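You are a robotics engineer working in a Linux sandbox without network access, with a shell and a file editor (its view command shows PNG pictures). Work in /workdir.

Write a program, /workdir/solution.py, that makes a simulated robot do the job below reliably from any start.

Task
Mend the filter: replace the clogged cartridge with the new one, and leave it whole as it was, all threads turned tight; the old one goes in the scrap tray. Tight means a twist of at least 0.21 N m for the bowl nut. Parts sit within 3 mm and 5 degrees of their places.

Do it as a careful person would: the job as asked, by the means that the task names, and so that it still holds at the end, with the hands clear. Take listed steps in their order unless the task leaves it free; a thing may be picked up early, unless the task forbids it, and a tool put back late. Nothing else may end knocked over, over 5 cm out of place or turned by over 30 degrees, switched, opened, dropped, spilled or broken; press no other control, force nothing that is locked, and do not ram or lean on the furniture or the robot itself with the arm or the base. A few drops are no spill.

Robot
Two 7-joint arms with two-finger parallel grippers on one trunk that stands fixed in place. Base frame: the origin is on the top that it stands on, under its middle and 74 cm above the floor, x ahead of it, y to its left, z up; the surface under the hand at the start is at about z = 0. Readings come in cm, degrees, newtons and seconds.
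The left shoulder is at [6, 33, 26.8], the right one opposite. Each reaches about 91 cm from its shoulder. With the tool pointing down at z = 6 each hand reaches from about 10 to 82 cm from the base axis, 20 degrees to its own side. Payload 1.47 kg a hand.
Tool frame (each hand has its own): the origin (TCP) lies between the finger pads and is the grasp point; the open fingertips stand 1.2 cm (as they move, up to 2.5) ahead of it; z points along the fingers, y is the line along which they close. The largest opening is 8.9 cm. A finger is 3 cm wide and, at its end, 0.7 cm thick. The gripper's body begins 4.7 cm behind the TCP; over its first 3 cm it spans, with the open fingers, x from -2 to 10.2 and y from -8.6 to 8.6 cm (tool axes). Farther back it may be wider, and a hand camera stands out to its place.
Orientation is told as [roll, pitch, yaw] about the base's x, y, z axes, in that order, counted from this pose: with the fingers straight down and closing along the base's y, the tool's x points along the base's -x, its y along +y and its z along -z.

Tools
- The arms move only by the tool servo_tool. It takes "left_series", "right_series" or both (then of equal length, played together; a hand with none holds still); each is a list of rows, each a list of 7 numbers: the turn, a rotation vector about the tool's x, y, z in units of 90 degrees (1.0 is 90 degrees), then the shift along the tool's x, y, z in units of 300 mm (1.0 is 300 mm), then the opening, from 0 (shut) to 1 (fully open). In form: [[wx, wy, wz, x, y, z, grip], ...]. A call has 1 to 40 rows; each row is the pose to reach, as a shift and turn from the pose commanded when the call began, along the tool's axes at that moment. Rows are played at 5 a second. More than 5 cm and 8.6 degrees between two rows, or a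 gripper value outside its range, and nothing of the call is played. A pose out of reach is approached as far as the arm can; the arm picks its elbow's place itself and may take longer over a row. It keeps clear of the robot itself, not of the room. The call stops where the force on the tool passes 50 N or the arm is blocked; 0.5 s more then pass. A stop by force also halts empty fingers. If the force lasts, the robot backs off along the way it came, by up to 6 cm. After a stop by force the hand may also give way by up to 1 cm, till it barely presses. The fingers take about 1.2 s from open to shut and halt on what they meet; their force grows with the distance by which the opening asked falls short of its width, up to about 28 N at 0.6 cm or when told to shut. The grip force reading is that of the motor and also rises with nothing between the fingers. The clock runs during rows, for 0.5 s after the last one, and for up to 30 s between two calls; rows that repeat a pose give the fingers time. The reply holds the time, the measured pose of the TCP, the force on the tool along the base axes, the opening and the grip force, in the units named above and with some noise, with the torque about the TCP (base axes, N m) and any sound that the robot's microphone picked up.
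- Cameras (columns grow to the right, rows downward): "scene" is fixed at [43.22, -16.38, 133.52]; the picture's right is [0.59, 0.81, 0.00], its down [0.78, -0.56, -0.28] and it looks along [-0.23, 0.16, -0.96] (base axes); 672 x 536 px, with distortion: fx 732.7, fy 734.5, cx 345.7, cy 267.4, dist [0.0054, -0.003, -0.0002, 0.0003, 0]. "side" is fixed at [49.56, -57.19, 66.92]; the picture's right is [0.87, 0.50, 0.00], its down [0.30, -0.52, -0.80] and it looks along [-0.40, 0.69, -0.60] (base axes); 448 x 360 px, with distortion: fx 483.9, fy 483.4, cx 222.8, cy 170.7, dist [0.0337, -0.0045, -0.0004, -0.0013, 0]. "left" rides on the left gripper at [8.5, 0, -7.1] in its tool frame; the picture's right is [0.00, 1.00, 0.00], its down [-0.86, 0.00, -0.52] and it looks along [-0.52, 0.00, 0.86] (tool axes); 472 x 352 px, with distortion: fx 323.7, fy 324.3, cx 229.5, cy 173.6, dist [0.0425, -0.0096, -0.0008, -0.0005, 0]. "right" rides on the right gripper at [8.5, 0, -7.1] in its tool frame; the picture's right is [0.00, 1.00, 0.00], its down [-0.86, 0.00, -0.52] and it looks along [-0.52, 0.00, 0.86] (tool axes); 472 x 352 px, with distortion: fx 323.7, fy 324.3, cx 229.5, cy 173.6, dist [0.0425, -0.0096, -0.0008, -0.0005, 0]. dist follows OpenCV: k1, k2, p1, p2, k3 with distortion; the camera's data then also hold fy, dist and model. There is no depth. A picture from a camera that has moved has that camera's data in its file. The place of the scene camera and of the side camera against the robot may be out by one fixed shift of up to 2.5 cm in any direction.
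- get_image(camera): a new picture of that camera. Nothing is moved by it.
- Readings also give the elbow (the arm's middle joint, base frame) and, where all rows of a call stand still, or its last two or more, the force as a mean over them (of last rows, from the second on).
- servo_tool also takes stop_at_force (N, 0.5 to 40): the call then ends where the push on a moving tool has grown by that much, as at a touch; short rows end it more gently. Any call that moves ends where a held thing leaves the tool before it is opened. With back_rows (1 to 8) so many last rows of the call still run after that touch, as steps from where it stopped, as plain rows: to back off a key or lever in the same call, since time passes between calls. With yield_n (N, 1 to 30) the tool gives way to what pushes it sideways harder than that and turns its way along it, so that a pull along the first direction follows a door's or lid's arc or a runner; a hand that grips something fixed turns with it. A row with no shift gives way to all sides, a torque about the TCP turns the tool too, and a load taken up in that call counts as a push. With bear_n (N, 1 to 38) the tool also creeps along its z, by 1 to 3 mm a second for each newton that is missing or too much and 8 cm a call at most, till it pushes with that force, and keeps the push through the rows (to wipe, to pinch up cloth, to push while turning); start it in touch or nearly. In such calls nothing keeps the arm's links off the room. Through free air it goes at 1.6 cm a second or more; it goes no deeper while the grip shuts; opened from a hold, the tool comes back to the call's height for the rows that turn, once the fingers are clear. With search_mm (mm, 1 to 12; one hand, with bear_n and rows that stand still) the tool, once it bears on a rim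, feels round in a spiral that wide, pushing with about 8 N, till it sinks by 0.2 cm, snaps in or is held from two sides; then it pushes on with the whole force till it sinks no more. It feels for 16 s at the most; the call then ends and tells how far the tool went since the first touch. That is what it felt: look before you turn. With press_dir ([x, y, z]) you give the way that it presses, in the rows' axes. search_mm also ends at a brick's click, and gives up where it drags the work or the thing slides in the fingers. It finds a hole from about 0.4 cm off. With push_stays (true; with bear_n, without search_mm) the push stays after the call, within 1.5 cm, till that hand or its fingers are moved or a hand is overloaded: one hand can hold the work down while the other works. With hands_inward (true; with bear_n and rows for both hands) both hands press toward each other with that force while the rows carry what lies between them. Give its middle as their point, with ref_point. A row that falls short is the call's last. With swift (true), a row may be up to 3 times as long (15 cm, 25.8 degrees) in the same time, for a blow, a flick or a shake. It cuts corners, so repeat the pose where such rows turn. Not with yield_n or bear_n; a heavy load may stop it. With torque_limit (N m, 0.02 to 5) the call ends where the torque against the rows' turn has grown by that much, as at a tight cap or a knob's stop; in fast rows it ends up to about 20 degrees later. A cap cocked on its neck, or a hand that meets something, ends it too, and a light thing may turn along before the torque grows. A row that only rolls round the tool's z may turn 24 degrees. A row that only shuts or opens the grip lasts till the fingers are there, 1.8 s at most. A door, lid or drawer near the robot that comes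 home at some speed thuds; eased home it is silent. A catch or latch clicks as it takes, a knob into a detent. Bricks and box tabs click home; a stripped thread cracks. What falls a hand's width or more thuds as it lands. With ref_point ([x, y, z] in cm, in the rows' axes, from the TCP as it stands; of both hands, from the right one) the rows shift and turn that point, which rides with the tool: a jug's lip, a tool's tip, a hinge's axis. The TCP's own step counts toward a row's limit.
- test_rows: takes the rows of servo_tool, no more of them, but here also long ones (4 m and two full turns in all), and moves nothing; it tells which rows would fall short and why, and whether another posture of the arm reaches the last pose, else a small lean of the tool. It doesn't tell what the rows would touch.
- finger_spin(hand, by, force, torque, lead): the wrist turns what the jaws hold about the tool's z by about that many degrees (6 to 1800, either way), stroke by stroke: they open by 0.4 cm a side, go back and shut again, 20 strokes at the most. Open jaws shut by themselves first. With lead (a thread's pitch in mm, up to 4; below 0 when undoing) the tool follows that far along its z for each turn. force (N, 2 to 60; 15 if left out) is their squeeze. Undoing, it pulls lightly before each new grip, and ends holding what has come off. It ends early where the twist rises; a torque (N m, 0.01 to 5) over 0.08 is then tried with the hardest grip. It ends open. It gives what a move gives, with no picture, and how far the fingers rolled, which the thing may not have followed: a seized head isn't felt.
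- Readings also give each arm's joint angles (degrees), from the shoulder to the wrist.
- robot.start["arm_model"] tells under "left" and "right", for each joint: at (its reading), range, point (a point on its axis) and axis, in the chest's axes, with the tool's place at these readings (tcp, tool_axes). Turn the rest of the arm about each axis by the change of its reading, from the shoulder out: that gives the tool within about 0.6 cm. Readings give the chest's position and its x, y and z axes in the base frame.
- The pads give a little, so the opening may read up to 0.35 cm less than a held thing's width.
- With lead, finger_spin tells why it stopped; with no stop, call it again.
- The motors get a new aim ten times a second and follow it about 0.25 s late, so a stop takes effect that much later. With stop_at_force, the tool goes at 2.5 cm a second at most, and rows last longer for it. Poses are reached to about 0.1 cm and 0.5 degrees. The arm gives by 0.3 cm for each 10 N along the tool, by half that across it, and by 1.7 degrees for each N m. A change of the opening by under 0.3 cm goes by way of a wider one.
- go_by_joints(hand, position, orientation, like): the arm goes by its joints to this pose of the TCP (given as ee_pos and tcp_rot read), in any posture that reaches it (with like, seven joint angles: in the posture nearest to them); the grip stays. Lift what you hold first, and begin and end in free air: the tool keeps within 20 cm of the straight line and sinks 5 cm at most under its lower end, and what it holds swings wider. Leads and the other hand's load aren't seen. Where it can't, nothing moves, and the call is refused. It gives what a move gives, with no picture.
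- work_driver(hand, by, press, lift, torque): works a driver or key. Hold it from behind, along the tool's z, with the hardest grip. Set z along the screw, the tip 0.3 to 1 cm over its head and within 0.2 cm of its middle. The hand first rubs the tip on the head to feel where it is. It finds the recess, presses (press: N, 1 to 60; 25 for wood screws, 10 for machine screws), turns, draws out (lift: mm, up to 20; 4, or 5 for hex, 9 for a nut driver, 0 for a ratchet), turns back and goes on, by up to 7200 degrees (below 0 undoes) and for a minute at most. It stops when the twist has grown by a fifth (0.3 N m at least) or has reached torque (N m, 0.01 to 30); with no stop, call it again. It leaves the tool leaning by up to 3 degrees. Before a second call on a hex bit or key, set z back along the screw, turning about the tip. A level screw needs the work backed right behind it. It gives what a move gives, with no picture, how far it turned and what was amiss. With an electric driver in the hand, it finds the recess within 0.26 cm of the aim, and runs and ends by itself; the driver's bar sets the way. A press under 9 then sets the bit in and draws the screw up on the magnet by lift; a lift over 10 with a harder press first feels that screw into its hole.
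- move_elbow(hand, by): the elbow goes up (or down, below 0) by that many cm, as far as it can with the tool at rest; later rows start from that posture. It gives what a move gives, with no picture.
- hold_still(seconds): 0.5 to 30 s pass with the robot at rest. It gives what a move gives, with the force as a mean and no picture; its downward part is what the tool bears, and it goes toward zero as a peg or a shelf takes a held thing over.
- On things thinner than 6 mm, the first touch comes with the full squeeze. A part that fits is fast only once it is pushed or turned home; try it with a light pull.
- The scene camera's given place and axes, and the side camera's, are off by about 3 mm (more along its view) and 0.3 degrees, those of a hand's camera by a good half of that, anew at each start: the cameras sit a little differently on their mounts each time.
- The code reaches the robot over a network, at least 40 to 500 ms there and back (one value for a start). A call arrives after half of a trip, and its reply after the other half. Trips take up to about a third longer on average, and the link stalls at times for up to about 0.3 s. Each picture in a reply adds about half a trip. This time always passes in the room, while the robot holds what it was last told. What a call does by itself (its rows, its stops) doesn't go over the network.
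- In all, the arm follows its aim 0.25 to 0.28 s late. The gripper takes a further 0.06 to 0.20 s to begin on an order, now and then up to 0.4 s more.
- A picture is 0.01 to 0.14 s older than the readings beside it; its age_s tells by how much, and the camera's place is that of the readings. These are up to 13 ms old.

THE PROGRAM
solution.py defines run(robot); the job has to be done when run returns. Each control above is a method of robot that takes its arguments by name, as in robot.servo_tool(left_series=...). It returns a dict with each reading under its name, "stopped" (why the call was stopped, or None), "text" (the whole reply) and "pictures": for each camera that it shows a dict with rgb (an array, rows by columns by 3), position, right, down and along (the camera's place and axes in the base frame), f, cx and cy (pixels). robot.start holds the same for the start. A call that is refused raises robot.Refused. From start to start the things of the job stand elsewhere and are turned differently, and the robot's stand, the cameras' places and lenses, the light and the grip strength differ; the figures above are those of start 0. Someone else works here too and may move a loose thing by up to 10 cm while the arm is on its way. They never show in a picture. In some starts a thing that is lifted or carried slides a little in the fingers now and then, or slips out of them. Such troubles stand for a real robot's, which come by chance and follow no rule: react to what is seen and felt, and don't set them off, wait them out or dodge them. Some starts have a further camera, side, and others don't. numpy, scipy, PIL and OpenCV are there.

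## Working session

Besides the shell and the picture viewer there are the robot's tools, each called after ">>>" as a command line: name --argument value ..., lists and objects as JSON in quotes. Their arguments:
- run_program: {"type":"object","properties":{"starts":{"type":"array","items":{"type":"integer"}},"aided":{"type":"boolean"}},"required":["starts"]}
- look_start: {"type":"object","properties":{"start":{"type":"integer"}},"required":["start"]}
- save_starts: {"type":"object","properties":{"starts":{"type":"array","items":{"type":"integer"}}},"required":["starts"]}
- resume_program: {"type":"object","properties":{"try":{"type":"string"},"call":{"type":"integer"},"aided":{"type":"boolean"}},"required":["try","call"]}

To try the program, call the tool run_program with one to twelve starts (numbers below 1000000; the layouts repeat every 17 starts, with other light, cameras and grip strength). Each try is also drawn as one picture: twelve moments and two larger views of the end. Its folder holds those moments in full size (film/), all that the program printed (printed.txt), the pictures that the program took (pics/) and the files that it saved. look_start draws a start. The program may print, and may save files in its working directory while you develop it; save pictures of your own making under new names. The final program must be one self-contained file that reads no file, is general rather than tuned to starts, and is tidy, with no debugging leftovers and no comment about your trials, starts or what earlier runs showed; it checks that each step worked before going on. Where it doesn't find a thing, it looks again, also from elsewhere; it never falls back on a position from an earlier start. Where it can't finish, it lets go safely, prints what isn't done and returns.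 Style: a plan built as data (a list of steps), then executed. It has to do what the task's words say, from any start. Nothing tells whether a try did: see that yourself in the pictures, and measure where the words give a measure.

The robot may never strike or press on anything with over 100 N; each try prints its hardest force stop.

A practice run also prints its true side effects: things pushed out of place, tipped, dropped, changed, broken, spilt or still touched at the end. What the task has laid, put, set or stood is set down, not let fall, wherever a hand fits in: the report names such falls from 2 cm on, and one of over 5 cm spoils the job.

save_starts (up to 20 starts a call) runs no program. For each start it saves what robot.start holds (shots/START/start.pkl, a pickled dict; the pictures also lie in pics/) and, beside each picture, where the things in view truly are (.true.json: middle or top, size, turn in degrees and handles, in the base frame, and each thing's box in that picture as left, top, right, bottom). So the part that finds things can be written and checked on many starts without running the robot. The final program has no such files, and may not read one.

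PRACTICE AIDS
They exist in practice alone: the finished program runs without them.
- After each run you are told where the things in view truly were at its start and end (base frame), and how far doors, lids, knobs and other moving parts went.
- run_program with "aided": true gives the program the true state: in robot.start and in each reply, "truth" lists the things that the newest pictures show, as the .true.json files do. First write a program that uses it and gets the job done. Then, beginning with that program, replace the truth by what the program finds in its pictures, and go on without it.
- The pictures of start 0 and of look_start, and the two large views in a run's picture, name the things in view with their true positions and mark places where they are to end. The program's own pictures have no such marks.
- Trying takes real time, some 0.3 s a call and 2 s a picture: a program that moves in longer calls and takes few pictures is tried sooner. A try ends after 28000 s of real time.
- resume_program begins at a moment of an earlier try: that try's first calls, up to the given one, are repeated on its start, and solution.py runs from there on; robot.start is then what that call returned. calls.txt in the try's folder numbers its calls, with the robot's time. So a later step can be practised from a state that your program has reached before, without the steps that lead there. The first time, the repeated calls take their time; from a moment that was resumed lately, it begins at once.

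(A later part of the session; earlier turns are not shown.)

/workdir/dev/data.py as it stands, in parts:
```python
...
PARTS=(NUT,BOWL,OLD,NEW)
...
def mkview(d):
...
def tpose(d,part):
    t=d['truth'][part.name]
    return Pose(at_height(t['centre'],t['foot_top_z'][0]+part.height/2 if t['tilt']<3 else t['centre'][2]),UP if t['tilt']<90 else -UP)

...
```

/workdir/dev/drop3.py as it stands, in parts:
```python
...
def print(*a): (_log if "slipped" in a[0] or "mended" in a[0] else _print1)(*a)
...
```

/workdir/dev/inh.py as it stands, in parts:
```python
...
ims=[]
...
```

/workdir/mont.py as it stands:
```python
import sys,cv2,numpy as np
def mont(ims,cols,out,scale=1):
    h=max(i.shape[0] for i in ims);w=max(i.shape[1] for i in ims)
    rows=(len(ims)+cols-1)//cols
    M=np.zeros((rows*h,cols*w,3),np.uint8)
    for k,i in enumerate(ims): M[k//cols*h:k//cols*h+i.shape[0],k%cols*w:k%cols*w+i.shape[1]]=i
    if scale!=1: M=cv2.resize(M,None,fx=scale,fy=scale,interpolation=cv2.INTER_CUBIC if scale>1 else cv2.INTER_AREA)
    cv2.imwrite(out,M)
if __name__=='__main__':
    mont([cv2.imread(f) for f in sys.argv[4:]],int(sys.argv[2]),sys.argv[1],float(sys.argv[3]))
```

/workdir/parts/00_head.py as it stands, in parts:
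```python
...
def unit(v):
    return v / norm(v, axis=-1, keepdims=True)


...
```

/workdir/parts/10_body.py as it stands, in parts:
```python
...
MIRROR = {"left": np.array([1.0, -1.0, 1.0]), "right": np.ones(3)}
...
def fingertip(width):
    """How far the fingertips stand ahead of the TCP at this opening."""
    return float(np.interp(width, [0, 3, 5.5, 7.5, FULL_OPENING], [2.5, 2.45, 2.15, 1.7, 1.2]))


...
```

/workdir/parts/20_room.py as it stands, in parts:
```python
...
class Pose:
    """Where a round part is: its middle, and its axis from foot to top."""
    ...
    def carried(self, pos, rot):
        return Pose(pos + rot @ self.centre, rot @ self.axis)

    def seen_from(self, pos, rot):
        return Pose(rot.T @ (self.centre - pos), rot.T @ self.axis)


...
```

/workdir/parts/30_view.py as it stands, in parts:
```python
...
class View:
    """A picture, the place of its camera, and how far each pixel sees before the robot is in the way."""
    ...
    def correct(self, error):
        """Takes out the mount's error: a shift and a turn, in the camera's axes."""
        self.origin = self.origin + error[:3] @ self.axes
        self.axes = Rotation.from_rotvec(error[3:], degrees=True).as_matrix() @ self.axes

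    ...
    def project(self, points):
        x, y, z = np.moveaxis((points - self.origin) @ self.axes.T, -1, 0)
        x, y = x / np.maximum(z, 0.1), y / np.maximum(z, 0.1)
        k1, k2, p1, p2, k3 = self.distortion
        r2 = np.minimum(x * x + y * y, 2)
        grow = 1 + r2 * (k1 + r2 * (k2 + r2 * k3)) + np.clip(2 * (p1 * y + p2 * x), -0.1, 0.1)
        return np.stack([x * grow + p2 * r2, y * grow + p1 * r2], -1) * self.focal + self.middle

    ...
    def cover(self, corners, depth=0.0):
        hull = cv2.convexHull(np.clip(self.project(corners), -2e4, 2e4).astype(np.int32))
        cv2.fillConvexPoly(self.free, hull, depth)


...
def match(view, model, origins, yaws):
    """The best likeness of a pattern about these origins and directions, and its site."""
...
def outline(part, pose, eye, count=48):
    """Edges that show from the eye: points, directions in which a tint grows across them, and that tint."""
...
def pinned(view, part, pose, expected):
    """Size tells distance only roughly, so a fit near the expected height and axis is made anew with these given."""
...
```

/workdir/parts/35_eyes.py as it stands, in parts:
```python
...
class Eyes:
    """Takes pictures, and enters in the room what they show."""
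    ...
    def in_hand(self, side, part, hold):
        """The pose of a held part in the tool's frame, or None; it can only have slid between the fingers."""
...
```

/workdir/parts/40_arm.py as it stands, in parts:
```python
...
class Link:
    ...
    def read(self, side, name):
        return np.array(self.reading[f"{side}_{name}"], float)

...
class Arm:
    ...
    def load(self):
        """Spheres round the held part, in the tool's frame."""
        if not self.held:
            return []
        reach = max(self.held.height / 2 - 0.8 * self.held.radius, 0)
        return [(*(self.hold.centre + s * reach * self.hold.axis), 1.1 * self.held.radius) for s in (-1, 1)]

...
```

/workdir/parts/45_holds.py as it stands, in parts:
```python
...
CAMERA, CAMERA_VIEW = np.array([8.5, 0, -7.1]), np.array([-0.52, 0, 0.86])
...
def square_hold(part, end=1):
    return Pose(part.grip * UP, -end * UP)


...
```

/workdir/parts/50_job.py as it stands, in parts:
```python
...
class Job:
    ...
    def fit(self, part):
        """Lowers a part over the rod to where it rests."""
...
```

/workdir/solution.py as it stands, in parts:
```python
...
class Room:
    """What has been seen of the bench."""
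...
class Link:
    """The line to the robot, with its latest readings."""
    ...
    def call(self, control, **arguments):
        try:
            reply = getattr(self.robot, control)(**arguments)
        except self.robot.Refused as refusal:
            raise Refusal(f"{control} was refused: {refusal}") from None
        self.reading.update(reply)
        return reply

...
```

>>> run_program --starts '[415,416,417,418,419,420,421,422,423,424,425,429]'

```text
start 415: the program ran to its end; ended at 691 s after 411 calls; force stops 0; side effects: none; picture: runs/035_start415/film.png
truly, at the start (base frame, cm): new cartridge middle [23.3, 31.6, 2.8], turned -26.0 degrees; filter bowl middle [31.1, 25.5, 7.2], turned -135.0 degrees; bowl nut middle [31.1, 25.5, 11.2], turned -135.0 degrees; clogged cartridge middle [31.1, 25.5, 6.8], turned -135.0 degrees; scrap top [47.4, 40.3, 0.4], turned -135.0 degrees; vacuum filter leaflet middle [62.3, 12.7, 13.3], turned -119.0 degrees; scrap tray middle [47.4, 40.3, 1.8], turned -135.0 degrees
truly, at the end (base frame, cm): new cartridge middle [31.1, 25.5, 6.8], turned -31.0 degrees; filter bowl middle [31.2, 25.6, 7.2], turned -129.0 degrees; bowl nut middle [31.1, 25.5, 11.2], turned -96.0 degrees; clogged cartridge middle [47.6, 40.2, 3.2], turned -110.0 degrees; scrap top [47.4, 40.3, 0.4], turned -135.0 degrees
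The bowl nut took a twist of 0.40 N m.
The filter is mended, and the clogged cartridge is in the scrap tray.

start 416: the program ran to its end; ended at 3192 s after 1563 calls; force stops 0; side effects: vf new on the floor; picture: runs/035_start416/film.png
truly, at the start (base frame, cm): new cartridge middle [18.1, -51.7, 2.8], turned -111.0 degrees; filter bowl middle [24.0, -30.0, 7.2], turned -90.0 degrees; bowl nut middle [24.0, -30.0, 11.2], turned -90.0 degrees; clogged cartridge middle [24.0, -30.0, 6.8], turned -90.0 degrees; scrap top [25.0, -8.0, 0.4], turned -90.0 degrees; vacuum filter leaflet middle [60.7, -41.3, 13.3], turned -109.0 degrees; scrap tray middle [25.0, -8.0, 1.8], turned -90.0 degrees
truly, at the end (base frame, cm): filter bowl middle [42.0, -20.1, 3.2], turned -65.0 degrees; bowl nut middle [37.2, -31.0, 0.9], turned -15.0 degrees; clogged cartridge middle [24.9, -8.1, 3.2], turned -105.0 degrees; scrap top [25.0, -8.0, 0.4], turned -90.0 degrees; scrap tray middle [25.0, -8.0, 1.8], turned -90.0 degrees
Trying to unscrew the bowl nut and set it aside: the bowl nut slipped out of the fingers.
Trying to fit the new cartridge: the new cartridge slipped out of the fingers.
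Trying to fit the new cartridge: the new cartridge was not found.
Trying to fit the new cartridge: the new cartridge was not found.
Trying to fit the new cartridge: the new cartridge was not found.
Trying to fit the new cartridge: the new cartridge was not found.
Trying to fit the new cartridge: the new cartridge was not found.
Not done: fit the new cartridge; fit the bowl; set the bowl nut on its thread; turn the bowl nut tight; take the hands clear

start 417: the program ran to its end; ended at 679 s after 395 calls; force stops 0; side effects: none; picture: runs/035_start417/film.png
truly, at the start (base frame, cm): new cartridge middle [24.7, 25.8, 2.8], turned 0.0 degrees; filter bowl middle [16.0, 20.0, 7.2], turned 90.0 degrees; bowl nut middle [16.0, 20.0, 11.2], turned 90.0 degrees; clogged cartridge middle [16.0, 20.0, 6.8], turned 90.0 degrees; scrap top [15.0, -2.0, 0.4], turned 90.0 degrees; scrap tray middle [15.0, -2.0, 1.8], turned 90.0 degrees
truly, at the end (base frame, cm): new cartridge middle [16.0, 20.1, 6.8], turned 10.0 degrees; filter bowl middle [16.0, 20.1, 7.2], turned 95.0 degrees; bowl nut middle [16.0, 20.0, 11.2], turned 175.0 degrees; clogged cartridge middle [15.1, -2.0, 3.2], turned 24.0 degrees; scrap top [15.0, -2.0, 0.4], turned 90.0 degrees; scrap tray middle [15.0, -2.0, 1.8], turned 90.0 degrees; vacuum filter leaflet middle [-14.0, 29.5, 13.3], turned 101.0 degrees
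The bowl nut took a twist of 0.35 N m.
The filter is mended, and the clogged cartridge is in the scrap tray.

start 418: the program ran to its end; ended at 632 s after 385 calls; force stops 0; side effects: none; picture: runs/035_start418/film.png
truly, at the start (base frame, cm): new cartridge middle [32.9, 4.0, 2.8], turned 108.0 degrees; filter bowl middle [45.0, 11.0, 7.2], turned -180.0 degrees; bowl nut middle [45.0, 11.0, 11.2], turned -180.0 degrees; clogged cartridge middle [45.0, 11.0, 6.8], turned 180.0 degrees; scrap top [67.0, 10.0, 0.4], turned 180.0 degrees; vacuum filter leaflet middle [56.8, -13.4, 13.3], turned -173.0 degrees
truly, at the end (base frame, cm): new cartridge middle [45.1, 11.0, 6.8], turned 103.0 degrees; filter bowl middle [45.0, 11.0, 7.2], turned 170.0 degrees; bowl nut middle [45.0, 11.0, 11.2], turned -174.0 degrees; clogged cartridge middle [63.7, 8.4, 3.2], turned -176.0 degrees; scrap top [67.0, 10.0, 0.4], turned 180.0 degrees
The bowl nut took a twist of 0.34 N m.
The filter is mended, and the clogged cartridge is in the scrap tray.

start 419: the program ran to its end; ended at 709 s after 460 calls; force stops 0; side effects: none; picture: runs/035_start419/film.png
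truly, at the start (base frame, cm): new cartridge middle [23.2, -44.1, 2.8], turned 162.0 degrees; filter bowl middle [24.0, -30.0, 7.2], turned -90.0 degrees; bowl nut middle [24.0, -30.0, 11.2], turned -90.0 degrees; clogged cartridge middle [24.0, -30.0, 6.8], turned -90.0 degrees; scrap top [25.0, -8.0, 0.4], turned -90.0 degrees; scrap tray middle [25.0, -8.0, 1.8], turned -90.0 degrees; vacuum filter leaflet middle [58.1, -34.7, 13.3], turned -77.0 degrees
truly, at the end (base frame, cm): new cartridge middle [24.0, -29.9, 6.8], turned -27.0 degrees; filter bowl middle [24.1, -30.0, 7.2], turned -94.0 degrees; bowl nut middle [24.0, -30.0, 11.2], turned -45.0 degrees; clogged cartridge middle [25.2, -7.7, 3.2], turned -95.0 degrees; scrap top [25.0, -8.0, 0.4], turned -90.0 degrees
Trying to fit the bowl: the filter bowl did not go home.
The bowl nut took a twist of 0.35 N m.
The filter is mended, and the clogged cartridge is in the scrap tray.

start 420: the program ran to its end; ended at 799 s after 553 calls; force stops 0; side effects: none; picture: runs/035_start420/film.png
truly, at the start (base frame, cm): new cartridge middle [2.0, -17.4, 2.8], turned -26.0 degrees; filter bowl middle [9.0, -5.0, 7.2], turned -90.0 degrees; bowl nut middle [9.0, -5.0, 11.2], turned -90.0 degrees; clogged cartridge middle [9.0, -5.0, 6.8], turned -90.0 degrees; scrap top [10.0, 17.0, 0.4], turned -90.0 degrees; vacuum filter leaflet middle [40.9, -9.6, 13.3], turned -107.0 degrees; scrap tray middle [10.0, 17.0, 1.8], turned -90.0 degrees
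truly, at the end (base frame, cm): new cartridge middle [8.9, -5.0, 6.8], turned -45.0 degrees; filter bowl middle [9.0, -4.9, 7.2], turned -45.0 degrees; bowl nut middle [9.0, -5.0, 11.2], turned -91.0 degrees; clogged cartridge middle [10.1, 16.9, 3.2], turned -41.0 degrees; scrap top [10.0, 17.0, 0.4], turned -90.0 degrees; vacuum filter leaflet middle [40.9, -9.6, 13.3], turned -107.0 degrees; scrap tray middle [10.0, 17.0, 1.8], turned -90.0 degrees
The bowl nut took a twist of 0.37 N m.
The filter is mended, and the clogged cartridge is in the scrap tray.

start 421: the program ran to its end; ended at 561 s after 389 calls; force stops 0; side effects: none; picture: runs/035_start421/film.png
truly, at the start (base frame, cm): new cartridge middle [30.0, 24.1, 2.8], turned 134.0 degrees; filter bowl middle [16.0, 10.0, 7.2], turned 90.0 degrees; bowl nut middle [16.0, 10.0, 11.2], turned 90.0 degrees; clogged cartridge middle [16.0, 10.0, 6.8], turned 90.0 degrees; scrap top [15.0, -12.0, 0.4], turned 90.0 degrees
truly, at the end (base frame, cm): new cartridge middle [16.0, 9.9, 6.8], turned 89.0 degrees; filter bowl middle [16.0, 9.9, 7.2], turned 100.0 degrees; bowl nut middle [16.0, 10.0, 11.2], turned 66.0 degrees; clogged cartridge middle [15.1, -12.2, 3.2], turned 90.0 degrees; scrap top [15.0, -12.0, 0.4], turned 90.0 degrees; scrap tray middle [15.0, -12.0, 1.8], turned 90.0 degrees
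The bowl nut took a twist of 0.36 N m.
The filter is mended, and the clogged cartridge is in the scrap tray.

start 422: the program ran to its end; ended at 839 s after 548 calls; force stops 0; side effects: none; picture: runs/035_start422/film.png
truly, at the start (base frame, cm): new cartridge middle [19.8, -44.4, 2.8], turned -165.0 degrees; filter bowl middle [19.0, -25.0, 7.2], turned -90.0 degrees; bowl nut middle [19.0, -25.0, 11.2], turned -90.0 degrees; clogged cartridge middle [19.0, -25.0, 6.8], turned -90.0 degrees; scrap top [20.0, -3.0, 0.4], turned -90.0 degrees; vacuum filter leaflet middle [46.0, -33.4, 13.3], turned -92.0 degrees; scrap tray middle [20.0, -3.0, 1.8], turned -90.0 degrees
truly, at the end (base frame, cm): new cartridge middle [19.0, -24.9, 6.8], turned 20.0 degrees; filter bowl middle [19.1, -25.0, 7.2], turned -91.0 degrees; bowl nut middle [19.0, -25.0, 11.2], turned -71.0 degrees; clogged cartridge middle [20.1, -2.9, 3.2], turned -70.0 degrees; scrap top [20.0, -3.0, 0.4], turned -90.0 degrees
The bowl nut took a twist of 0.36 N m.
The filter is mended, and the clogged cartridge is in the scrap tray.

start 423: the program ran to its end; ended at 583 s after 393 calls; force stops 0; side effects: none; picture: runs/035_start423/film.png
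truly, at the start (base frame, cm): new cartridge middle [35.8, 20.6, 2.8], turned 31.0 degrees; filter bowl middle [45.0, 11.0, 7.2], turned -180.0 degrees; bowl nut middle [45.0, 11.0, 11.2], turned -180.0 degrees; clogged cartridge middle [45.0, 11.0, 6.8], turned 180.0 degrees; scrap top [67.0, 10.0, 0.4], turned 180.0 degrees; vacuum filter leaflet middle [40.2, -13.9, 13.3], turned 176.0 degrees; scrap tray middle [67.0, 10.0, 1.8], turned 180.0 degrees
truly, at the end (base frame, cm): new cartridge middle [45.0, 10.9, 6.8], turned 41.0 degrees; filter bowl middle [45.0, 11.1, 7.2], turned 163.0 degrees; bowl nut middle [45.0, 11.0, 11.2], turned -163.0 degrees; clogged cartridge middle [67.1, 10.1, 3.2], turned -169.0 degrees; scrap top [67.0, 10.0, 0.4], turned -180.0 degrees; vacuum filter leaflet middle [40.2, -13.9, 13.3], turned 176.0 degrees
The bowl nut took a twist of 0.34 N m.
The filter is mended, and the clogged cartridge is in the scrap tray.

start 424: the program ran to its end; ended at 635 s after 415 calls; force stops 0; side effects: none; picture: runs/035_start424/film.png
truly, at the start (base frame, cm): new cartridge middle [26.6, -54.4, 2.8], turned 100.0 degrees; filter bowl middle [19.0, -25.0, 7.2], turned -90.0 degrees; bowl nut middle [19.0, -25.0, 11.2], turned -90.0 degrees; clogged cartridge middle [19.0, -25.0, 6.8], turned -90.0 degrees; scrap top [20.0, -3.0, 0.4], turned -90.0 degrees; vacuum filter leaflet middle [46.0, -19.2, 13.3], turned -86.0 degrees; scrap tray middle [20.0, -3.0, 1.8], turned -90.0 degrees
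truly, at the end (base frame, cm): new cartridge middle [18.9, -25.0, 6.8], turned -171.0 degrees; filter bowl middle [19.1, -25.1, 7.2], turned -70.0 degrees; bowl nut middle [19.0, -25.0, 11.2], turned -80.0 degrees; clogged cartridge middle [20.0, -2.8, 3.2], turned -70.0 degrees; scrap top [20.0, -3.0, 0.4], turned -90.0 degrees
The bowl nut took a twist of 0.35 N m.
The filter is mended, and the clogged cartridge is in the scrap tray.

start 425: the program ran to its end; ended at 606 s after 392 calls; force stops 0; side effects: none; picture: runs/035_start425/film.png
truly, at the start (base frame, cm): new cartridge middle [10.3, 20.6, 2.8], turned -147.0 degrees; filter bowl middle [16.0, 5.0, 7.2], turned 90.0 degrees; bowl nut middle [16.0, 5.0, 11.2], turned 90.0 degrees; clogged cartridge middle [16.0, 5.0, 6.8], turned 90.0 degrees; scrap top [15.0, -17.0, 0.4], turned 90.0 degrees; scrap tray middle [15.0, -17.0, 1.8], turned 90.0 degrees
truly, at the end (base frame, cm): new cartridge middle [16.0, 5.0, 6.8], turned 91.0 degrees; filter bowl middle [15.9, 4.9, 7.2], turned 81.0 degrees; bowl nut middle [16.0, 5.0, 11.2], turned 121.0 degrees; clogged cartridge middle [14.8, -17.3, 3.2], turned 70.0 degrees; scrap top [15.0, -17.0, 0.4], turned 90.0 degrees
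The bowl nut took a twist of 0.34 N m.
The filter is mended, and the clogged cartridge is in the scrap tray.

start 429: the program ran to its end; ended at 697 s after 439 calls; force stops 0; side effects: none; picture: runs/035_start429/film.png
truly, at the start (base frame, cm): new cartridge middle [20.5, -46.8, 2.8], turned -43.0 degrees; filter bowl middle [24.0, -30.0, 7.2], turned -90.0 degrees; bowl nut middle [24.0, -30.0, 11.2], turned -90.0 degrees; clogged cartridge middle [24.0, -30.0, 6.8], turned -90.0 degrees; scrap top [25.0, -8.0, 0.4], turned -90.0 degrees; vacuum filter leaflet middle [51.0, -42.7, 13.3], turned -79.0 degrees; scrap tray middle [25.0, -8.0, 1.8], turned -90.0 degrees
truly, at the end (base frame, cm): new cartridge middle [24.0, -30.1, 6.8], turned 136.0 degrees; filter bowl middle [24.0, -29.9, 7.2], turned -81.0 degrees; bowl nut middle [24.0, -30.0, 11.2], turned -107.0 degrees; clogged cartridge middle [25.2, -7.8, 3.2], turned -85.0 degrees; scrap top [25.0, -8.0, 0.4], turned -90.0 degrees
The bowl nut took a twist of 0.36 N m.
The filter is mended, and the clogged cartridge is in the scrap tray.
```

```bash
cd /workdir/runs/035_start416 && grep -n hold_still calls.txt | head -6; ls pics | grep png | sort -n | sed -n 12,75p | tr '\n' ' '; echo; cd ../035_start419;  grep -n hold_still calls.txt | head; ls pics | grep png | sort -n | sed -n 12,90p | tr '\n' ' '
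```

```text
149:149 205.4 s hold_still
150:150 207.9 s hold_still
222:222 320.7 s hold_still
223:223 323.3 s hold_still
710:710 1437.9 s hold_still
956:956 2012.2 s hold_still
031_left.png 034_left.png 038_left.png 041_left.png 045_left.png 171_left.png 172_scene.png 181_scene.png 182_side.png 188_left.png 192_left.png 197_left.png 198_scene.png 201_left.png 209_left.png 210_scene.png 213_left.png 219_left.png 223_left.png 224_left.png 232_left.png 233_left.png 234_scene.png 241_right.png 245_right.png 248_right.png 253_right.png 254_scene.png 260_scene.png 261_side.png 262_left.png 263_right.png 267_scene.png 268_side.png 269_scene.png 270_side.png 276_right.png 279_right.png 283_right.png 288_right.png 297_right.png 301_right.png 309_left.png 319_right.png 327_right.png 337_left.png 341_left.png 342_scene.png 343_side.png 365_right.png 366_scene.png 367_side.png 368_left.png 369_right.png 374_scene.png 375_side.png 376_scene.png 377_side.png 382_right.png 385_right.png 390_right.png 395_right.png 399_right.png 404_right.png 
290:290 456.3 s hold_still
303:303 477.9 s hold_still
038_left.png 041_left.png 045_left.png 048_left.png 052_left.png 179_left.png 180_scene.png 184_left.png 192_left.png 196_left.png 202_left.png 203_scene.png 206_left.png 214_left.png 215_scene.png 218_left.png 223_left.png 227_left.png 228_left.png 236_left.png 237_left.png 238_scene.png 249_right.png 251_right.png 255_right.png 256_scene.png 263_right.png 271_right.png 277_left.png 280_left.png 284_left.png 289_left.png 291_left.png 299_left.png 302_left.png 304_left.png 309_left.png 312_left.png 314_left.png 318_left.png 323_left.png 327_left.png 332_scene.png 335_left.png 342_left.png 346_left.png 349_left.png 352_left.png 357_left.png 360_left.png 362_left.png 370_left.png 374_left.png 377_left.png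 379_left.png 384_left.png 388_left.png 390_left.png 397_left.png 400_left.png 505_left.png 
```

```bash
cd /workdir/runs/035_start416/pics && sed -n 205,224p ../calls.txt | tr '\n' ';'; python3 /workdir/mont.py /workdir/v/a.png 3 0.62 234_scene.png 253_right.png 254_scene.png 260_scene.png 261_side.png 263_right.png; cd ../../035_start419/pics; sed -n 268,305p ../calls.txt | tr '\n' ';'; python3 /workdir/mont.py /workdir/v/b.png 4 0.7 291_left.png 299_left.png 302_left.png 304_left.png 309_left.png 312_left.png 314_left.png 318_left.png 323_left.png 327_left.png 335_left.png 342_left.png
```

```text
205 294.9 s go_by_joints;206 296.4 s servo_tool;207 296.5 s get_image;208 298.4 s servo_tool;209 299.7 s go_by_joints;210 300.9 s go_by_joints;211 301.0 s get_image;212 303.6 s servo_tool;213 303.7 s get_image;214 306.1 s servo_tool;215 306.9 s servo_tool;216 308.4 s servo_tool;217 311.8 s servo_tool;218 311.9 s get_image;219 312.1 s get_image;220 317.8 s go_by_joints;221 319.1 s go_by_joints;222 320.7 s hold_still;223 323.3 s hold_still;224 325.3 s servo_tool;268 391.9 s servo_tool;269 393.8 s servo_tool;270 397.2 s servo_tool;271 397.3 s get_image;272 398.8 s go_by_joints;273 399.8 s go_by_joints;274 399.9 s get_image;275 400.9 s servo_tool;276 401.0 s get_image;277 402.3 s servo_tool;278 406.1 s servo_tool;279 410.1 s servo_tool;280 410.2 s get_image;281 427.5 s servo_tool;282 428.4 s servo_tool;283 429.4 s servo_tool;284 429.5 s get_image;285 434.1 s servo_tool;286 434.9 s servo_tool;287 436.3 s servo_tool;288 436.4 s get_image;289 453.7 s servo_tool;290 456.3 s hold_still;291 460.8 s servo_tool;292 460.9 s get_image;293 463.1 s go_by_joints;294 464.2 s go_by_joints;295 464.3 s get_image;296 465.2 s servo_tool;297 468.4 s servo_tool;298 470.2 s servo_tool;299 471.6 s servo_tool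;300 473.4 s servo_tool;301 474.8 s servo_tool;302 474.9 s get_image;303 477.9 s hold_still;304 479.1 s go_by_joints;305 480.3 s servo_tool;
```

View /workdir/v/a.png

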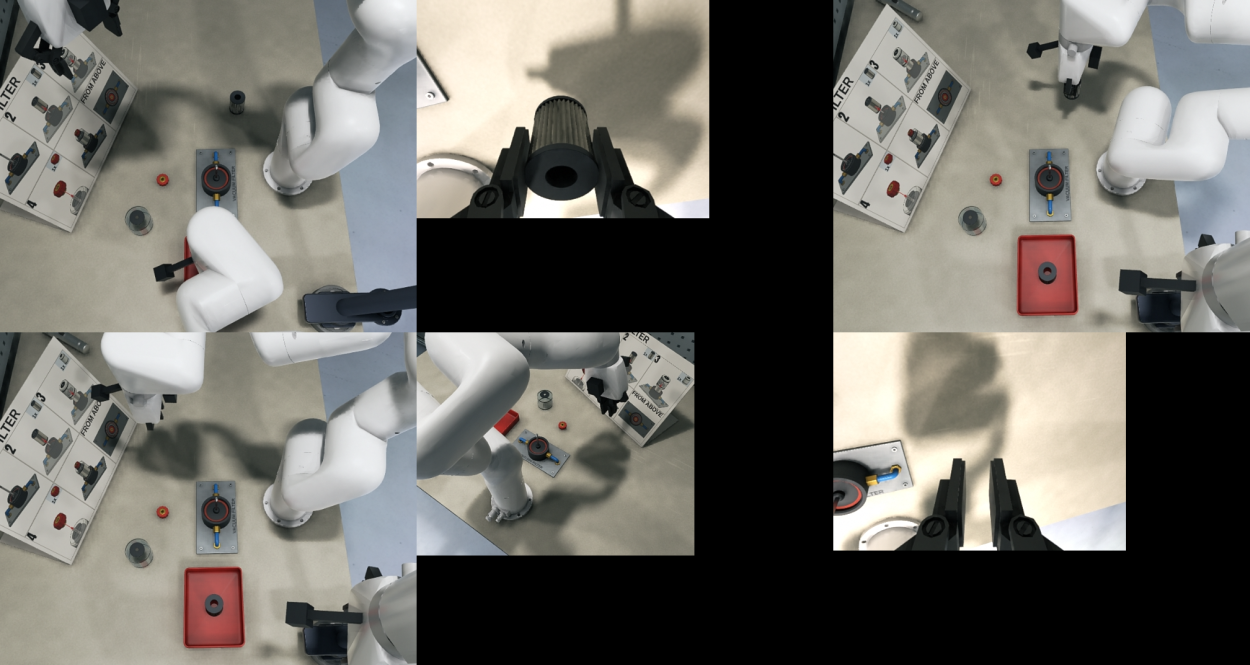

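View /workdir/v/b.png

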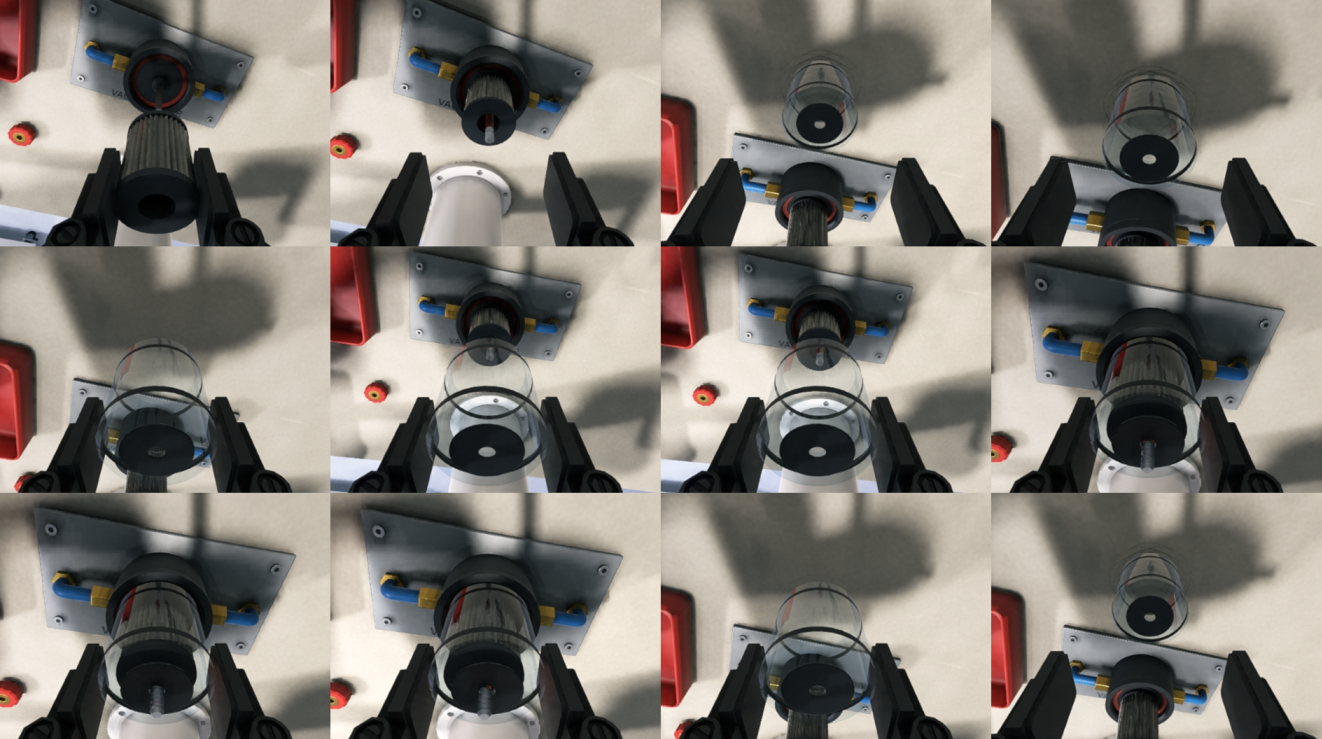

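```bash
cd /workdir && cat parts/*.py > solution.py && cat >> solution.py <<'E'

def run(robot):
    link, room = Link(robot), Room()
    def show():
        r = link.call("get_image", camera="left")
        print([link.reading["left_" + k] for k in ("ee_pos", "tcp_rot", "wrist_force", "ft_torque", "grip_width")])
        print([{k: v for k, v in t.items() if k in ("name", "centre", "tilt", "yaw")} for t in r["truth"] if t["name"][:3] in ("fil", "new")])
    show()
E
```

```text
(no output)
```

>>> resume_program --try "035_start419" --call 275 --aided true

```text
start 419: the program ran to its end; ended at 401 s after 1 calls; force stops 0; side effects: vf bowl is still touched; picture: runs/036_start419/film.png
truly, at the start (base frame, cm): new cartridge middle [23.2, -44.1, 2.8], turned 162.0 degrees; filter bowl middle [24.0, -30.0, 7.2], turned -90.0 degrees; bowl nut middle [24.0, -30.0, 11.2], turned -90.0 degrees; clogged cartridge middle [24.0, -30.0, 6.8], turned -90.0 degrees; scrap top [25.0, -8.0, 0.4], turned -90.0 degrees; scrap tray middle [25.0, -8.0, 1.8], turned -90.0 degrees; vacuum filter leaflet middle [58.1, -34.7, 13.3], turned -77.0 degrees
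truly, at the end (base frame, cm): new cartridge middle [24.0, -29.9, 6.8], turned -27.0 degrees; filter bowl middle [24.2, -29.9, 16.8], turned -95.0 degrees; bowl nut middle [10.0, -15.9, 0.9], turned -20.0 degrees; clogged cartridge middle [25.2, -7.7, 3.2], turned -95.0 degrees; scrap top [25.0, -8.0, 0.4], turned -90.0 degrees; scrap tray middle [25.0, -8.0, 1.8], turned -90.0 degrees; vacuum filter leaflet middle [58.1, -34.7, 13.3], turned -77.0 degrees
[[24.15, -29.96, 19.95], [-0.2, 0.0, -169.9], [-0.1, 0.1, -0.4], [-0.02, 0.02, -0.01], 5.54]
[{'name': 'new cartridge', 'centre': [24.0, -29.9, 6.8], 'yaw': -27.0, 'tilt': 0}, {'name': 'filter bowl', 'centre': [24.2, -29.9, 16.8], 'yaw': -95.0, 'tilt': 0}]
```

>>> resume_program --try "035_start419" --call 279 --aided true

```text
start 419: the program ran to its end; ended at 411 s after 1 calls; force stops 0; side effects: vf bowl is still touched; picture: runs/037_start419/film.png
truly, at the start (base frame, cm): new cartridge middle [23.2, -44.1, 2.8], turned 162.0 degrees; filter bowl middle [24.0, -30.0, 7.2], turned -90.0 degrees; bowl nut middle [24.0, -30.0, 11.2], turned -90.0 degrees; clogged cartridge middle [24.0, -30.0, 6.8], turned -90.0 degrees; scrap top [25.0, -8.0, 0.4], turned -90.0 degrees; scrap tray middle [25.0, -8.0, 1.8], turned -90.0 degrees; vacuum filter leaflet middle [58.1, -34.7, 13.3], turned -77.0 degrees
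truly, at the end (base frame, cm): new cartridge middle [24.0, -29.9, 6.8], turned -27.0 degrees; filter bowl middle [24.0, -30.0, 7.2], turned -95.0 degrees; bowl nut middle [10.0, -15.9, 0.9], turned -20.0 degrees; clogged cartridge middle [25.2, -7.7, 3.2], turned -95.0 degrees; scrap top [25.0, -8.0, 0.4], turned -90.0 degrees; scrap tray middle [25.0, -8.0, 1.8], turned -90.0 degrees; vacuum filter leaflet middle [58.1, -34.7, 13.3], turned -77.0 degrees
[[23.96, -29.99, 10.23], [-0.2, -0.1, -169.9], [-0.1, 0.1, 0.1], [-0.03, 0.03, -0.01], 5.54]
[{'name': 'new cartridge', 'centre': [24.0, -29.9, 6.8], 'yaw': -27.0, 'tilt': 0}, {'name': 'filter bowl', 'centre': [24.0, -30.0, 7.2], 'yaw': -95.0, 'tilt': 0}]
```

>>> resume_program --try "035_start419" --call 285 --aided true

```text
start 419: the program ran to its end; ended at 448 s after 1 calls; force stops 0; side effects: vf bowl is still touched; picture: runs/038_start419/film.png
truly, at the start (base frame, cm): new cartridge middle [23.2, -44.1, 2.8], turned 162.0 degrees; filter bowl middle [24.0, -30.0, 7.2], turned -90.0 degrees; bowl nut middle [24.0, -30.0, 11.2], turned -90.0 degrees; clogged cartridge middle [24.0, -30.0, 6.8], turned -90.0 degrees; scrap top [25.0, -8.0, 0.4], turned -90.0 degrees; scrap tray middle [25.0, -8.0, 1.8], turned -90.0 degrees; vacuum filter leaflet middle [58.1, -34.7, 13.3], turned -77.0 degrees
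truly, at the end (base frame, cm): new cartridge middle [24.0, -29.9, 6.8], turned -27.0 degrees; filter bowl middle [24.0, -29.9, 7.2], turned -95.0 degrees; bowl nut middle [10.0, -15.9, 0.9], turned -20.0 degrees; clogged cartridge middle [25.2, -7.7, 3.2], turned -95.0 degrees; scrap top [25.0, -8.0, 0.4], turned -90.0 degrees; scrap tray middle [25.0, -8.0, 1.8], turned -90.0 degrees; vacuum filter leaflet middle [58.1, -34.7, 13.3], turned -77.0 degrees
[[23.98, -29.9, 10.21], [-0.6, -0.1, -170.2], [-0.6, -2.9, 4.1], [-0.07, -0.09, -0.02], 5.5]
[{'name': 'new cartridge', 'centre': [24.0, -29.9, 6.8], 'yaw': -27.0, 'tilt': 0}, {'name': 'filter bowl', 'centre': [24.0, -29.9, 7.2], 'yaw': -95.0, 'tilt': 0}]
```

```bash
cd /workdir && cat dev/inh.py; cat runs/035_start419/pics/314_left.json; echo; cat > dev/inh2.py <<'E'
import sys,glob,json
exec("".join(open(f).read() for f in sorted(glob.glob('/workdir/parts/*.py'))))
np.set_printoptions(precision=2,suppress=True)
sys.path.insert(0,'/workdir'); from mont import mont
class L:
    def __init__(s,f,width):
        s.p=json.load(open(f[:-4]+'.json')); s.p['rgb']=cv2.imread(f)[...,::-1].copy(); s.w=width
        A=np.array([s.p['right'],s.p['down'],s.p['along']]).T
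        B=np.array([[0,1,0],unit(np.array([-.857,0,-.515])),unit(np.array([-.515,0,.857]))]).T
        s.R=A@B.T; s.P=np.array(s.p['position'])-s.R@CAMERA
    def tool(s,side): return s.P,s.R
def mk(f,width):
    e=Eyes.__new__(Eyes); e.link=L(f,width)
    def view(camera):
        v=View(e.link.p); pos,rot=e.link.tool(0)
        finger = np.array([(x, width / 2 + y, z) for x in (-1.55, 1.55) for y, z in ((0, fingertip(width)), (0.8, fingertip(width)), (0, -4), (4, -4))])
        for flip in MIRROR.values(): v.cover(pos + finger * flip @ rot.T)
        return v
    e.view=view; return e
if __name__=='__main__':
    part=globals()[sys.argv[1]]; ims=[]; hold=square_hold(part)
    for f in sys.argv[2:]:
        e=mk(f,2*part.radius); v=e.view(0); t=e.link.tool(0)
        q,p=fit(v,part,square_hold(part).carried(*t),(.5,.5,8),.8); p0=p.seen_from(*t)
        h=e.in_hand('left',part,hold); hold=h or hold
        print(f[-12:],round(q,2),p0.centre,p0.axis,'->',h and (h.centre,h.axis))
        im=cv2.resize(cv2.imread(f),None,fx=1.5,fy=1.5)
        for u in v.project(outline(part,hold.carried(*t),v.origin)[0]): cv2.circle(im,tuple(np.round(u*1.5+.25).astype(int)),1,(0,255,0),-1)
        ims.append(im[150:,130:580])
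    mont(ims,3,'/workdir/v/a.png')
E
cd runs/035_start419/pics; python3 /workdir/dev/inh2.py BOWL 309_left.png 312_left.png 314_left.png 318_left.png 323_left.png 327_left.png
```

```text
exec(open('dev/data.py').read())
ims=[]
for f in sys.argv[1:]:
    d=load(f);v=mkview(d);p,R=tool(d)
    part=min(PARTS,key=lambda q:norm(np.array(d['truth'][q.name]['centre'])-(p+R[:,2]*q.grip))+abs(2*q.radius-d['reading'][d['camera']+'_grip_width']))
    q,ps=fit(v,part,square_hold(part).carried(p,R),(.5,.5,8),.8)
    q2,p2=fit(v,part,Pose(ps.centre,-R[:,2]),(.5,.5,.01),.3)
    t=tpose(d,part).seen_from(p,R).centre
    ims.append(draw(v,part,p2,size=420,txt=f'{f[-14:-4]} q{q:.2f} {q2:.2f}\n{p2.seen_from(p,R).centre}\ntrue{t}'))
cv2.imwrite('v/a.png',np.vstack([np.hstack((ims[k:k+3]+[ims[0]*0]*3)[:3]) for k in range(0,len(ims),3)]))
{"position": [32.54, -28.42, 26.91], "right": [0.1768, -0.9843, -0.0039], "down": [-0.8417, -0.1532, 0.5177], "along": [-0.5101, -0.0883, -0.8556], "f": 323.7, "cx": 229.5, "cy": 173.6, "fy": 324.3, "dist": [0.0425, -0.0096, -0.0008, -0.0005, 0], "model": "radial", "age_s": 0.042}
309_left.png 0.85 [-0.04 -0.19  2.87] [-0. -0. -1.] -> (array([-0.04, -0.  ,  2.87]), array([-0., -0., -1.]))
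312_left.png 0.97 [-0.04 -0.19  2.86] [-0. -0. -1.] -> (array([-0.04, -0.  ,  2.87]), array([-0., -0., -1.]))
314_left.png 0.98 [-0.04 -0.19  2.86] [-0. -0. -1.] -> (array([-0.04, -0.  ,  2.87]), array([-0., -0., -1.]))
318_left.png 0.66 [-0.02 -0.2   3.29] [ 0.  0. -1.] -> (array([-0.02, -0.  ,  3.29]), array([ 0.,  0., -1.]))
323_left.png 0.64 [-0.02 -0.19  3.28] [-0.  0. -1.] -> (array([-0.03, -0.  ,  3.29]), array([ 0., -0., -1.]))
327_left.png 0.62 [-0.02 -0.19  3.29] [-0.  0. -1.] -> (array([-0.03, -0.  ,  3.29]), array([ 0., -0., -1.]))
```

View /workdir/v/a.png

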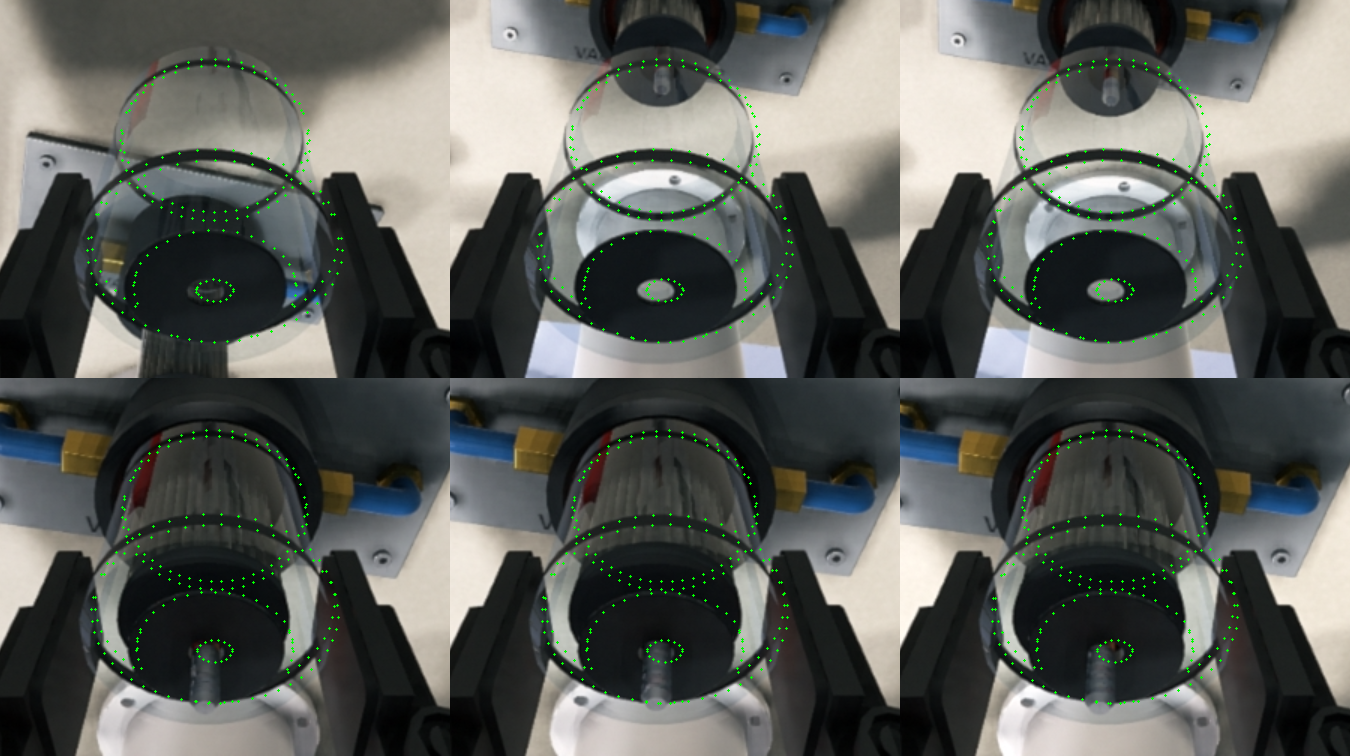

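```bash
cd /workdir/runs/035_start419/pics; for k in 309 312 314 318 323 327 335; do python3 -c "
import json;d=json.load(open('${k}_left.json'));print($k,d['position'],d['age_s'])"; done; cd ../..; for r in 036 037 038; do f=$(ls ${r}_start419/pics/*left.json | sort | tail -1); echo $f; cut -c1-50 $f; echo; done; python3 ../dev/inh2.py BOWL $(for r in 036 037 038; do ls ${r}_start419/pics/*left.png | sort | tail -1; done)
```

```text
309 [44.17, -25.73, 20.4] 0.038
312 [32.37, -28.43, 27.46] 0.015
314 [32.54, -28.42, 26.91] 0.042
318 [32.33, -28.5, 17.76] 0.042
323 [32.25, -28.57, 17.75] 0.029
327 [32.39, -28.63, 17.72] 0.013
335 [43.96, -25.74, 20.37] 0.023
036_start419/pics/319_left.json
{"position": [32.54, -28.4, 26.92], "right": [0.17

037_start419/pics/323_left.json
{"position": [32.36, -28.46, 17.31], "right": [0.1

038_start419/pics/331_left.json
{"position": [32.4, -28.46, 17.26], "right": [0.17

319_left.png 0.98 [-0.03 -0.19  2.86] [-0. -0. -1.] -> (array([-0.03, -0.  ,  2.86]), array([-0., -0., -1.]))
323_left.png 0.62 [-0.03 -0.19  2.86] [-0. -0. -1.] -> (array([-0.04, -0.  ,  2.86]), array([-0., -0., -1.]))
331_left.png 0.63 [-0.03 -0.18  2.83] [-0.   -0.01 -1.  ] -> (array([-0.06, -0.  ,  2.86]), array([-0.,  0., -1.]))
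```

```bash
cd /workdir && cat dev/data.py | head -40; grep -h "in_hand\|   nut" runs/032_start412/log.txt | head -12
```

```text
import glob,pickle,cv2,json,numpy as np,sys
sys.path.insert(0,'/workdir')
from mont import mont
def load(f):
    d=pickle.load(open(f,'rb'));d['pic']['rgb']=cv2.imdecode(d['pic']['rgb'],1);d['f']=f;return d
def proj(p,X):
    c=(np.array(X,float)-p['position'])@np.array([p['right'],p['down'],p['along']]).T
    return np.array([p['f']*c[0]/c[2]+p['cx'],p['f']*c[1]/c[2]+p['cy']]),c[2]
def crop(p,X,half=5,size=240,im=None):
    uv,z=proj(p,X);s=size/2/(half*p['f']/z)
    return cv2.warpAffine((p['rgb'][...,::-1] if im is None else im).copy(),np.array([[s,0,size/2-s*uv[0]],[0,s,size/2-s*uv[1]]]),(size,size),flags=cv2.INTER_CUBIC)
import os,time
for _f in sorted(glob.glob('/workdir/parts/*.py')): exec(compile(open(_f).read(),_f,'exec'))
np.set_printoptions(precision=2,suppress=True,linewidth=200)
PARTS=(NUT,BOWL,OLD,NEW)
def tool(d,s=None):
    s=s or d['camera'];r=d['reading']
    return np.array(r[s+'_ee_pos']),Rotation.from_euler('xyz',r[s+'_tcp_rot'],degrees=True).as_matrix()@DOWNWARD
def mkview(d):
    v=View(d['pic']);r=d['reading'];sp=[MAST[:-3]]
    for s in SIDES:
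        c,rad,l=body_spheres(s,r[s+'_joint angles'],r[s+'_grip_width']);sp.append(np.c_[c[0],rad][(l<5)|(s!=d['camera'])])
    v.cover_spheres(np.vstack(sp)+[0,0,0,0 if d['camera'] in SIDES else 1])
    if d['camera'] in SIDES:
        p,R=tool(d);w=r[d['camera']+'_grip_width']
        for sg in(-1,1): v.cover(p+np.array([(x,sg*(w/2+y),z) for x in(-1.6,1.6) for y,z in((0,fingertip(w)+.1),(.8,fingertip(w)+.1),(0,-4),(4,-4))])@R.T)
    return v
def draw(v,part,pose,half=None,size=300,txt='',at=None):
    X=pose.centre if at is None else at;half=half or part.radius*1.2+part.height*.35
    uv=v.project(X);s=size/2/(half*v.focal[0]/v.depth(X));o=size/2-s*uv
    cl=(v.free>v.depth(X))[...,None]*1.;im=(255*(v.rgb[...,::-1]/255)**.7*(.75+.25*cl)+(1-cl)*[40,0,0]).astype(np.uint8)
    im=cv2.warpAffine(im,np.array([[s,0,o[0]],[0,s,o[1]]]),(size,size),flags=cv2.INTER_CUBIC)
    if pose:
        P,A,T=outline(part,pose,v.origin)
        for q,t in zip(v.project(P)*s+o,T): cv2.circle(im,tuple(np.clip(q*16,-1e6,1e6).astype(int).tolist()),16,(0,255,0) if t else (0,255,255),-1,cv2.LINE_AA,4)
    for k,l in enumerate(txt.split('\n')): cv2.putText(im,l,(3,14+14*k),0,.45,(255,0,255),1,cv2.LINE_AA)
    return im
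def tpose(d,part):
    t=d['truth'][part.name]
    return Pose(at_height(t['centre'],t['foot_top_z'][0]+part.height/2 if t['tilt']<3 else t['centre'][2]),UP if t['tilt']<90 else -UP)
   nut [ 24.14 -29.98   0.  ] [-0.   -0.02  0.15 -0.01 -0.   -0.  ]
   nut [ 23.97 -29.95   0.  ] [ 0.06  0.07  0.15 -0.01 -0.3  -0.1 ]
   in_hand left bowl nu -> [-0.13 -0.    1.9 ][-0.  0. -1.]
   in_hand left bowl nu -> [-0.09  0.    1.9 ][-0.  0. -1.]
   in_hand left filter  -> [-0.05 -0.    3.1 ][ 0. -0. -1.]
   in_hand left filter  -> [-0.1 -0.   3.1][-0. -0. -1.]
   in_hand left clogged -> [ 0.07 -0.    2.85][ 0. -0. -1.]
   in_hand left clogged -> [ 0.09 -0.    2.86][ 0. -0. -1.]
   in_hand right new car -> [ 0.06 -0.    2.78][ 0. -0. -1.]
   in_hand right new car -> [-0.27 -0.    2.89][ 0.06 -0.   -1.  ]
   in_hand left new car -> [ 0.03 -0.    2.8 ][ 0. -0. -1.]
   in_hand left new car -> [ 0.01 -0.    2.8 ][ 0. -0. -1.]
```

```bash
cd /workdir && cat > dev/t_inh.py <<'E'
exec(open('dev/data.py').read())
import re
def cases(runs):
    for run in runs:
      for dd in sorted(glob.glob(f'runs/{run}_start*')):
        if not os.path.exists(dd+'/log.txt'): continue
        mount=None;last=None;fitter=None
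        for l in open(dd+'/log.txt'):
            m=re.match(r'(\d+) \S+ image (\w+)',l)
            if m: last=m
            if l.startswith('   nut'): mount=np.array(re.findall(r'\[([^]]*)\]',l)[1].split(),float); fitter=last[2]
            if l.startswith('   in_hand') and last[2]==fitter:
                part=next(p for p in PARTS if p.name[:7] in l)
                d=load(f'{dd}/v{int(last[1]):04d}_{last[2]}.pkl')
                if part.name not in d['truth']: continue
                t=tpose(d,part).seen_from(*tool(d))
                if d['truth'][part.name]['tilt']>3 or tool(d)[1][2,2]>-.99 or abs(t.centre[2]-part.grip)>1.5: continue
                v=mkview(d);v.correct(mount)
                yield d,v,part,t
if __name__=='__main__':
    R={p:[] for p in PARTS}
    for d,v,part,t in cases(['024','025','028','029','032']):
        tl=tool(d);e=square_hold(part).carried(*tl)
        q,ps=fit(v,part,e,(.5,.5,8),.8);f=ps.seen_from(*tl)
        q2,p2=fit(v,part,Pose(ps.centre,e.axis),(.5,.5,.01),.3);f2=p2.seen_from(*tl)
        pn=pinned(v,part,ps,e).seen_from(*tl)
        R[part].append([q,*(f.centre-t.centre)[[0,2]],np.degrees(f.axis[0]),*(f2.centre-t.centre)[[0,2]],(pn.centre-t.centre)[0],t.centre[0],t.centre[2]-part.grip])
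        if abs(f.centre[2]-t.centre[2])>.3 or abs(t.centre[2]-part.grip)>.25: print(d['f'][5:],part.name,np.array(R[part][-1]))
    print('q, free dx dz tilt, axis-pinned dx dz, pinned dx, true x, true slide')
    for p in PARTS:
        a=np.array(R[p]);print(p.name,len(a),'\n mean',a.mean(0),'\n std ',a.std(0),'\n max ',np.abs(a).max(0))
E
python3 dev/t_inh.py
```

```text
024_start120/v0322_left.pkl filter bowl [ 0.93 -0.11  0.04 -0.1  -0.12  0.05 -0.11  0.07  0.64]
028_start309/v0137_left.pkl bowl nut [ 0.68 -0.11  0.08  2.49 -0.07  0.08 -0.26  0.02 -0.27]
028_start310/v0165_left.pkl filter bowl [ 0.97 -0.13  0.01 -0.39 -0.15  0.02  0.03  0.08  0.31]
028_start310/v0175_left.pkl filter bowl [ 0.94 -0.11  0.11 -0.32 -0.12  0.12  0.11  0.11  0.26]
028_start315/v0163_right.pkl filter bowl [ 0.99 -0.11 -0.03  0.97 -0.12 -0.02  0.25 -0.1   0.47]
029_start315/v0241_right.pkl filter bowl [ 0.98 -0.1  -0.09 -1.72 -0.07 -0.08  0.1   0.23  0.55]
029_start315/v0243_right.pkl filter bowl [ 0.97 -0.08  0.07 -1.71 -0.04  0.07  0.13  0.22  0.4 ]
q, free dx dz tilt, axis-pinned dx dz, pinned dx, true x, true slide
bowl nut 112 
 mean [ 0.67 -0.06  0.07 -0.53 -0.09  0.09 -0.   -0.   -0.  ] 
 std  [0.16 0.05 0.06 0.89 0.07 0.07 0.09 0.08 0.08] 
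 max  [0.91 0.18 0.2  2.92 0.24 0.28 0.26 0.28 0.27]
filter bowl 113 
 mean [ 0.95 -0.08  0.02  0.05 -0.08  0.02 -0.05  0.05  0.04] 
 std  [0.06 0.05 0.05 0.3  0.05 0.05 0.08 0.07 0.12] 
 max  [0.99 0.2  0.11 1.72 0.2  0.12 0.25 0.23 0.64]
clogged cartridge 45 
 mean [ 0.75 -0.03  0.02  0.31 -0.04  0.03  0.04  0.    0.04] 
 std  [0.03 0.05 0.05 0.15 0.06 0.05 0.08 0.06 0.07] 
 max  [0.83 0.14 0.1  0.7  0.14 0.11 0.19 0.19 0.2 ]
new cartridge 62 
 mean [ 0.83 -0.04  0.02  0.3  -0.05  0.04 -0.01 -0.    0.  ] 
 std  [0.06 0.07 0.04 0.39 0.06 0.04 0.07 0.08 0.06] 
 max  [0.9  0.26 0.12 1.77 0.19 0.12 0.17 0.22 0.14]
```

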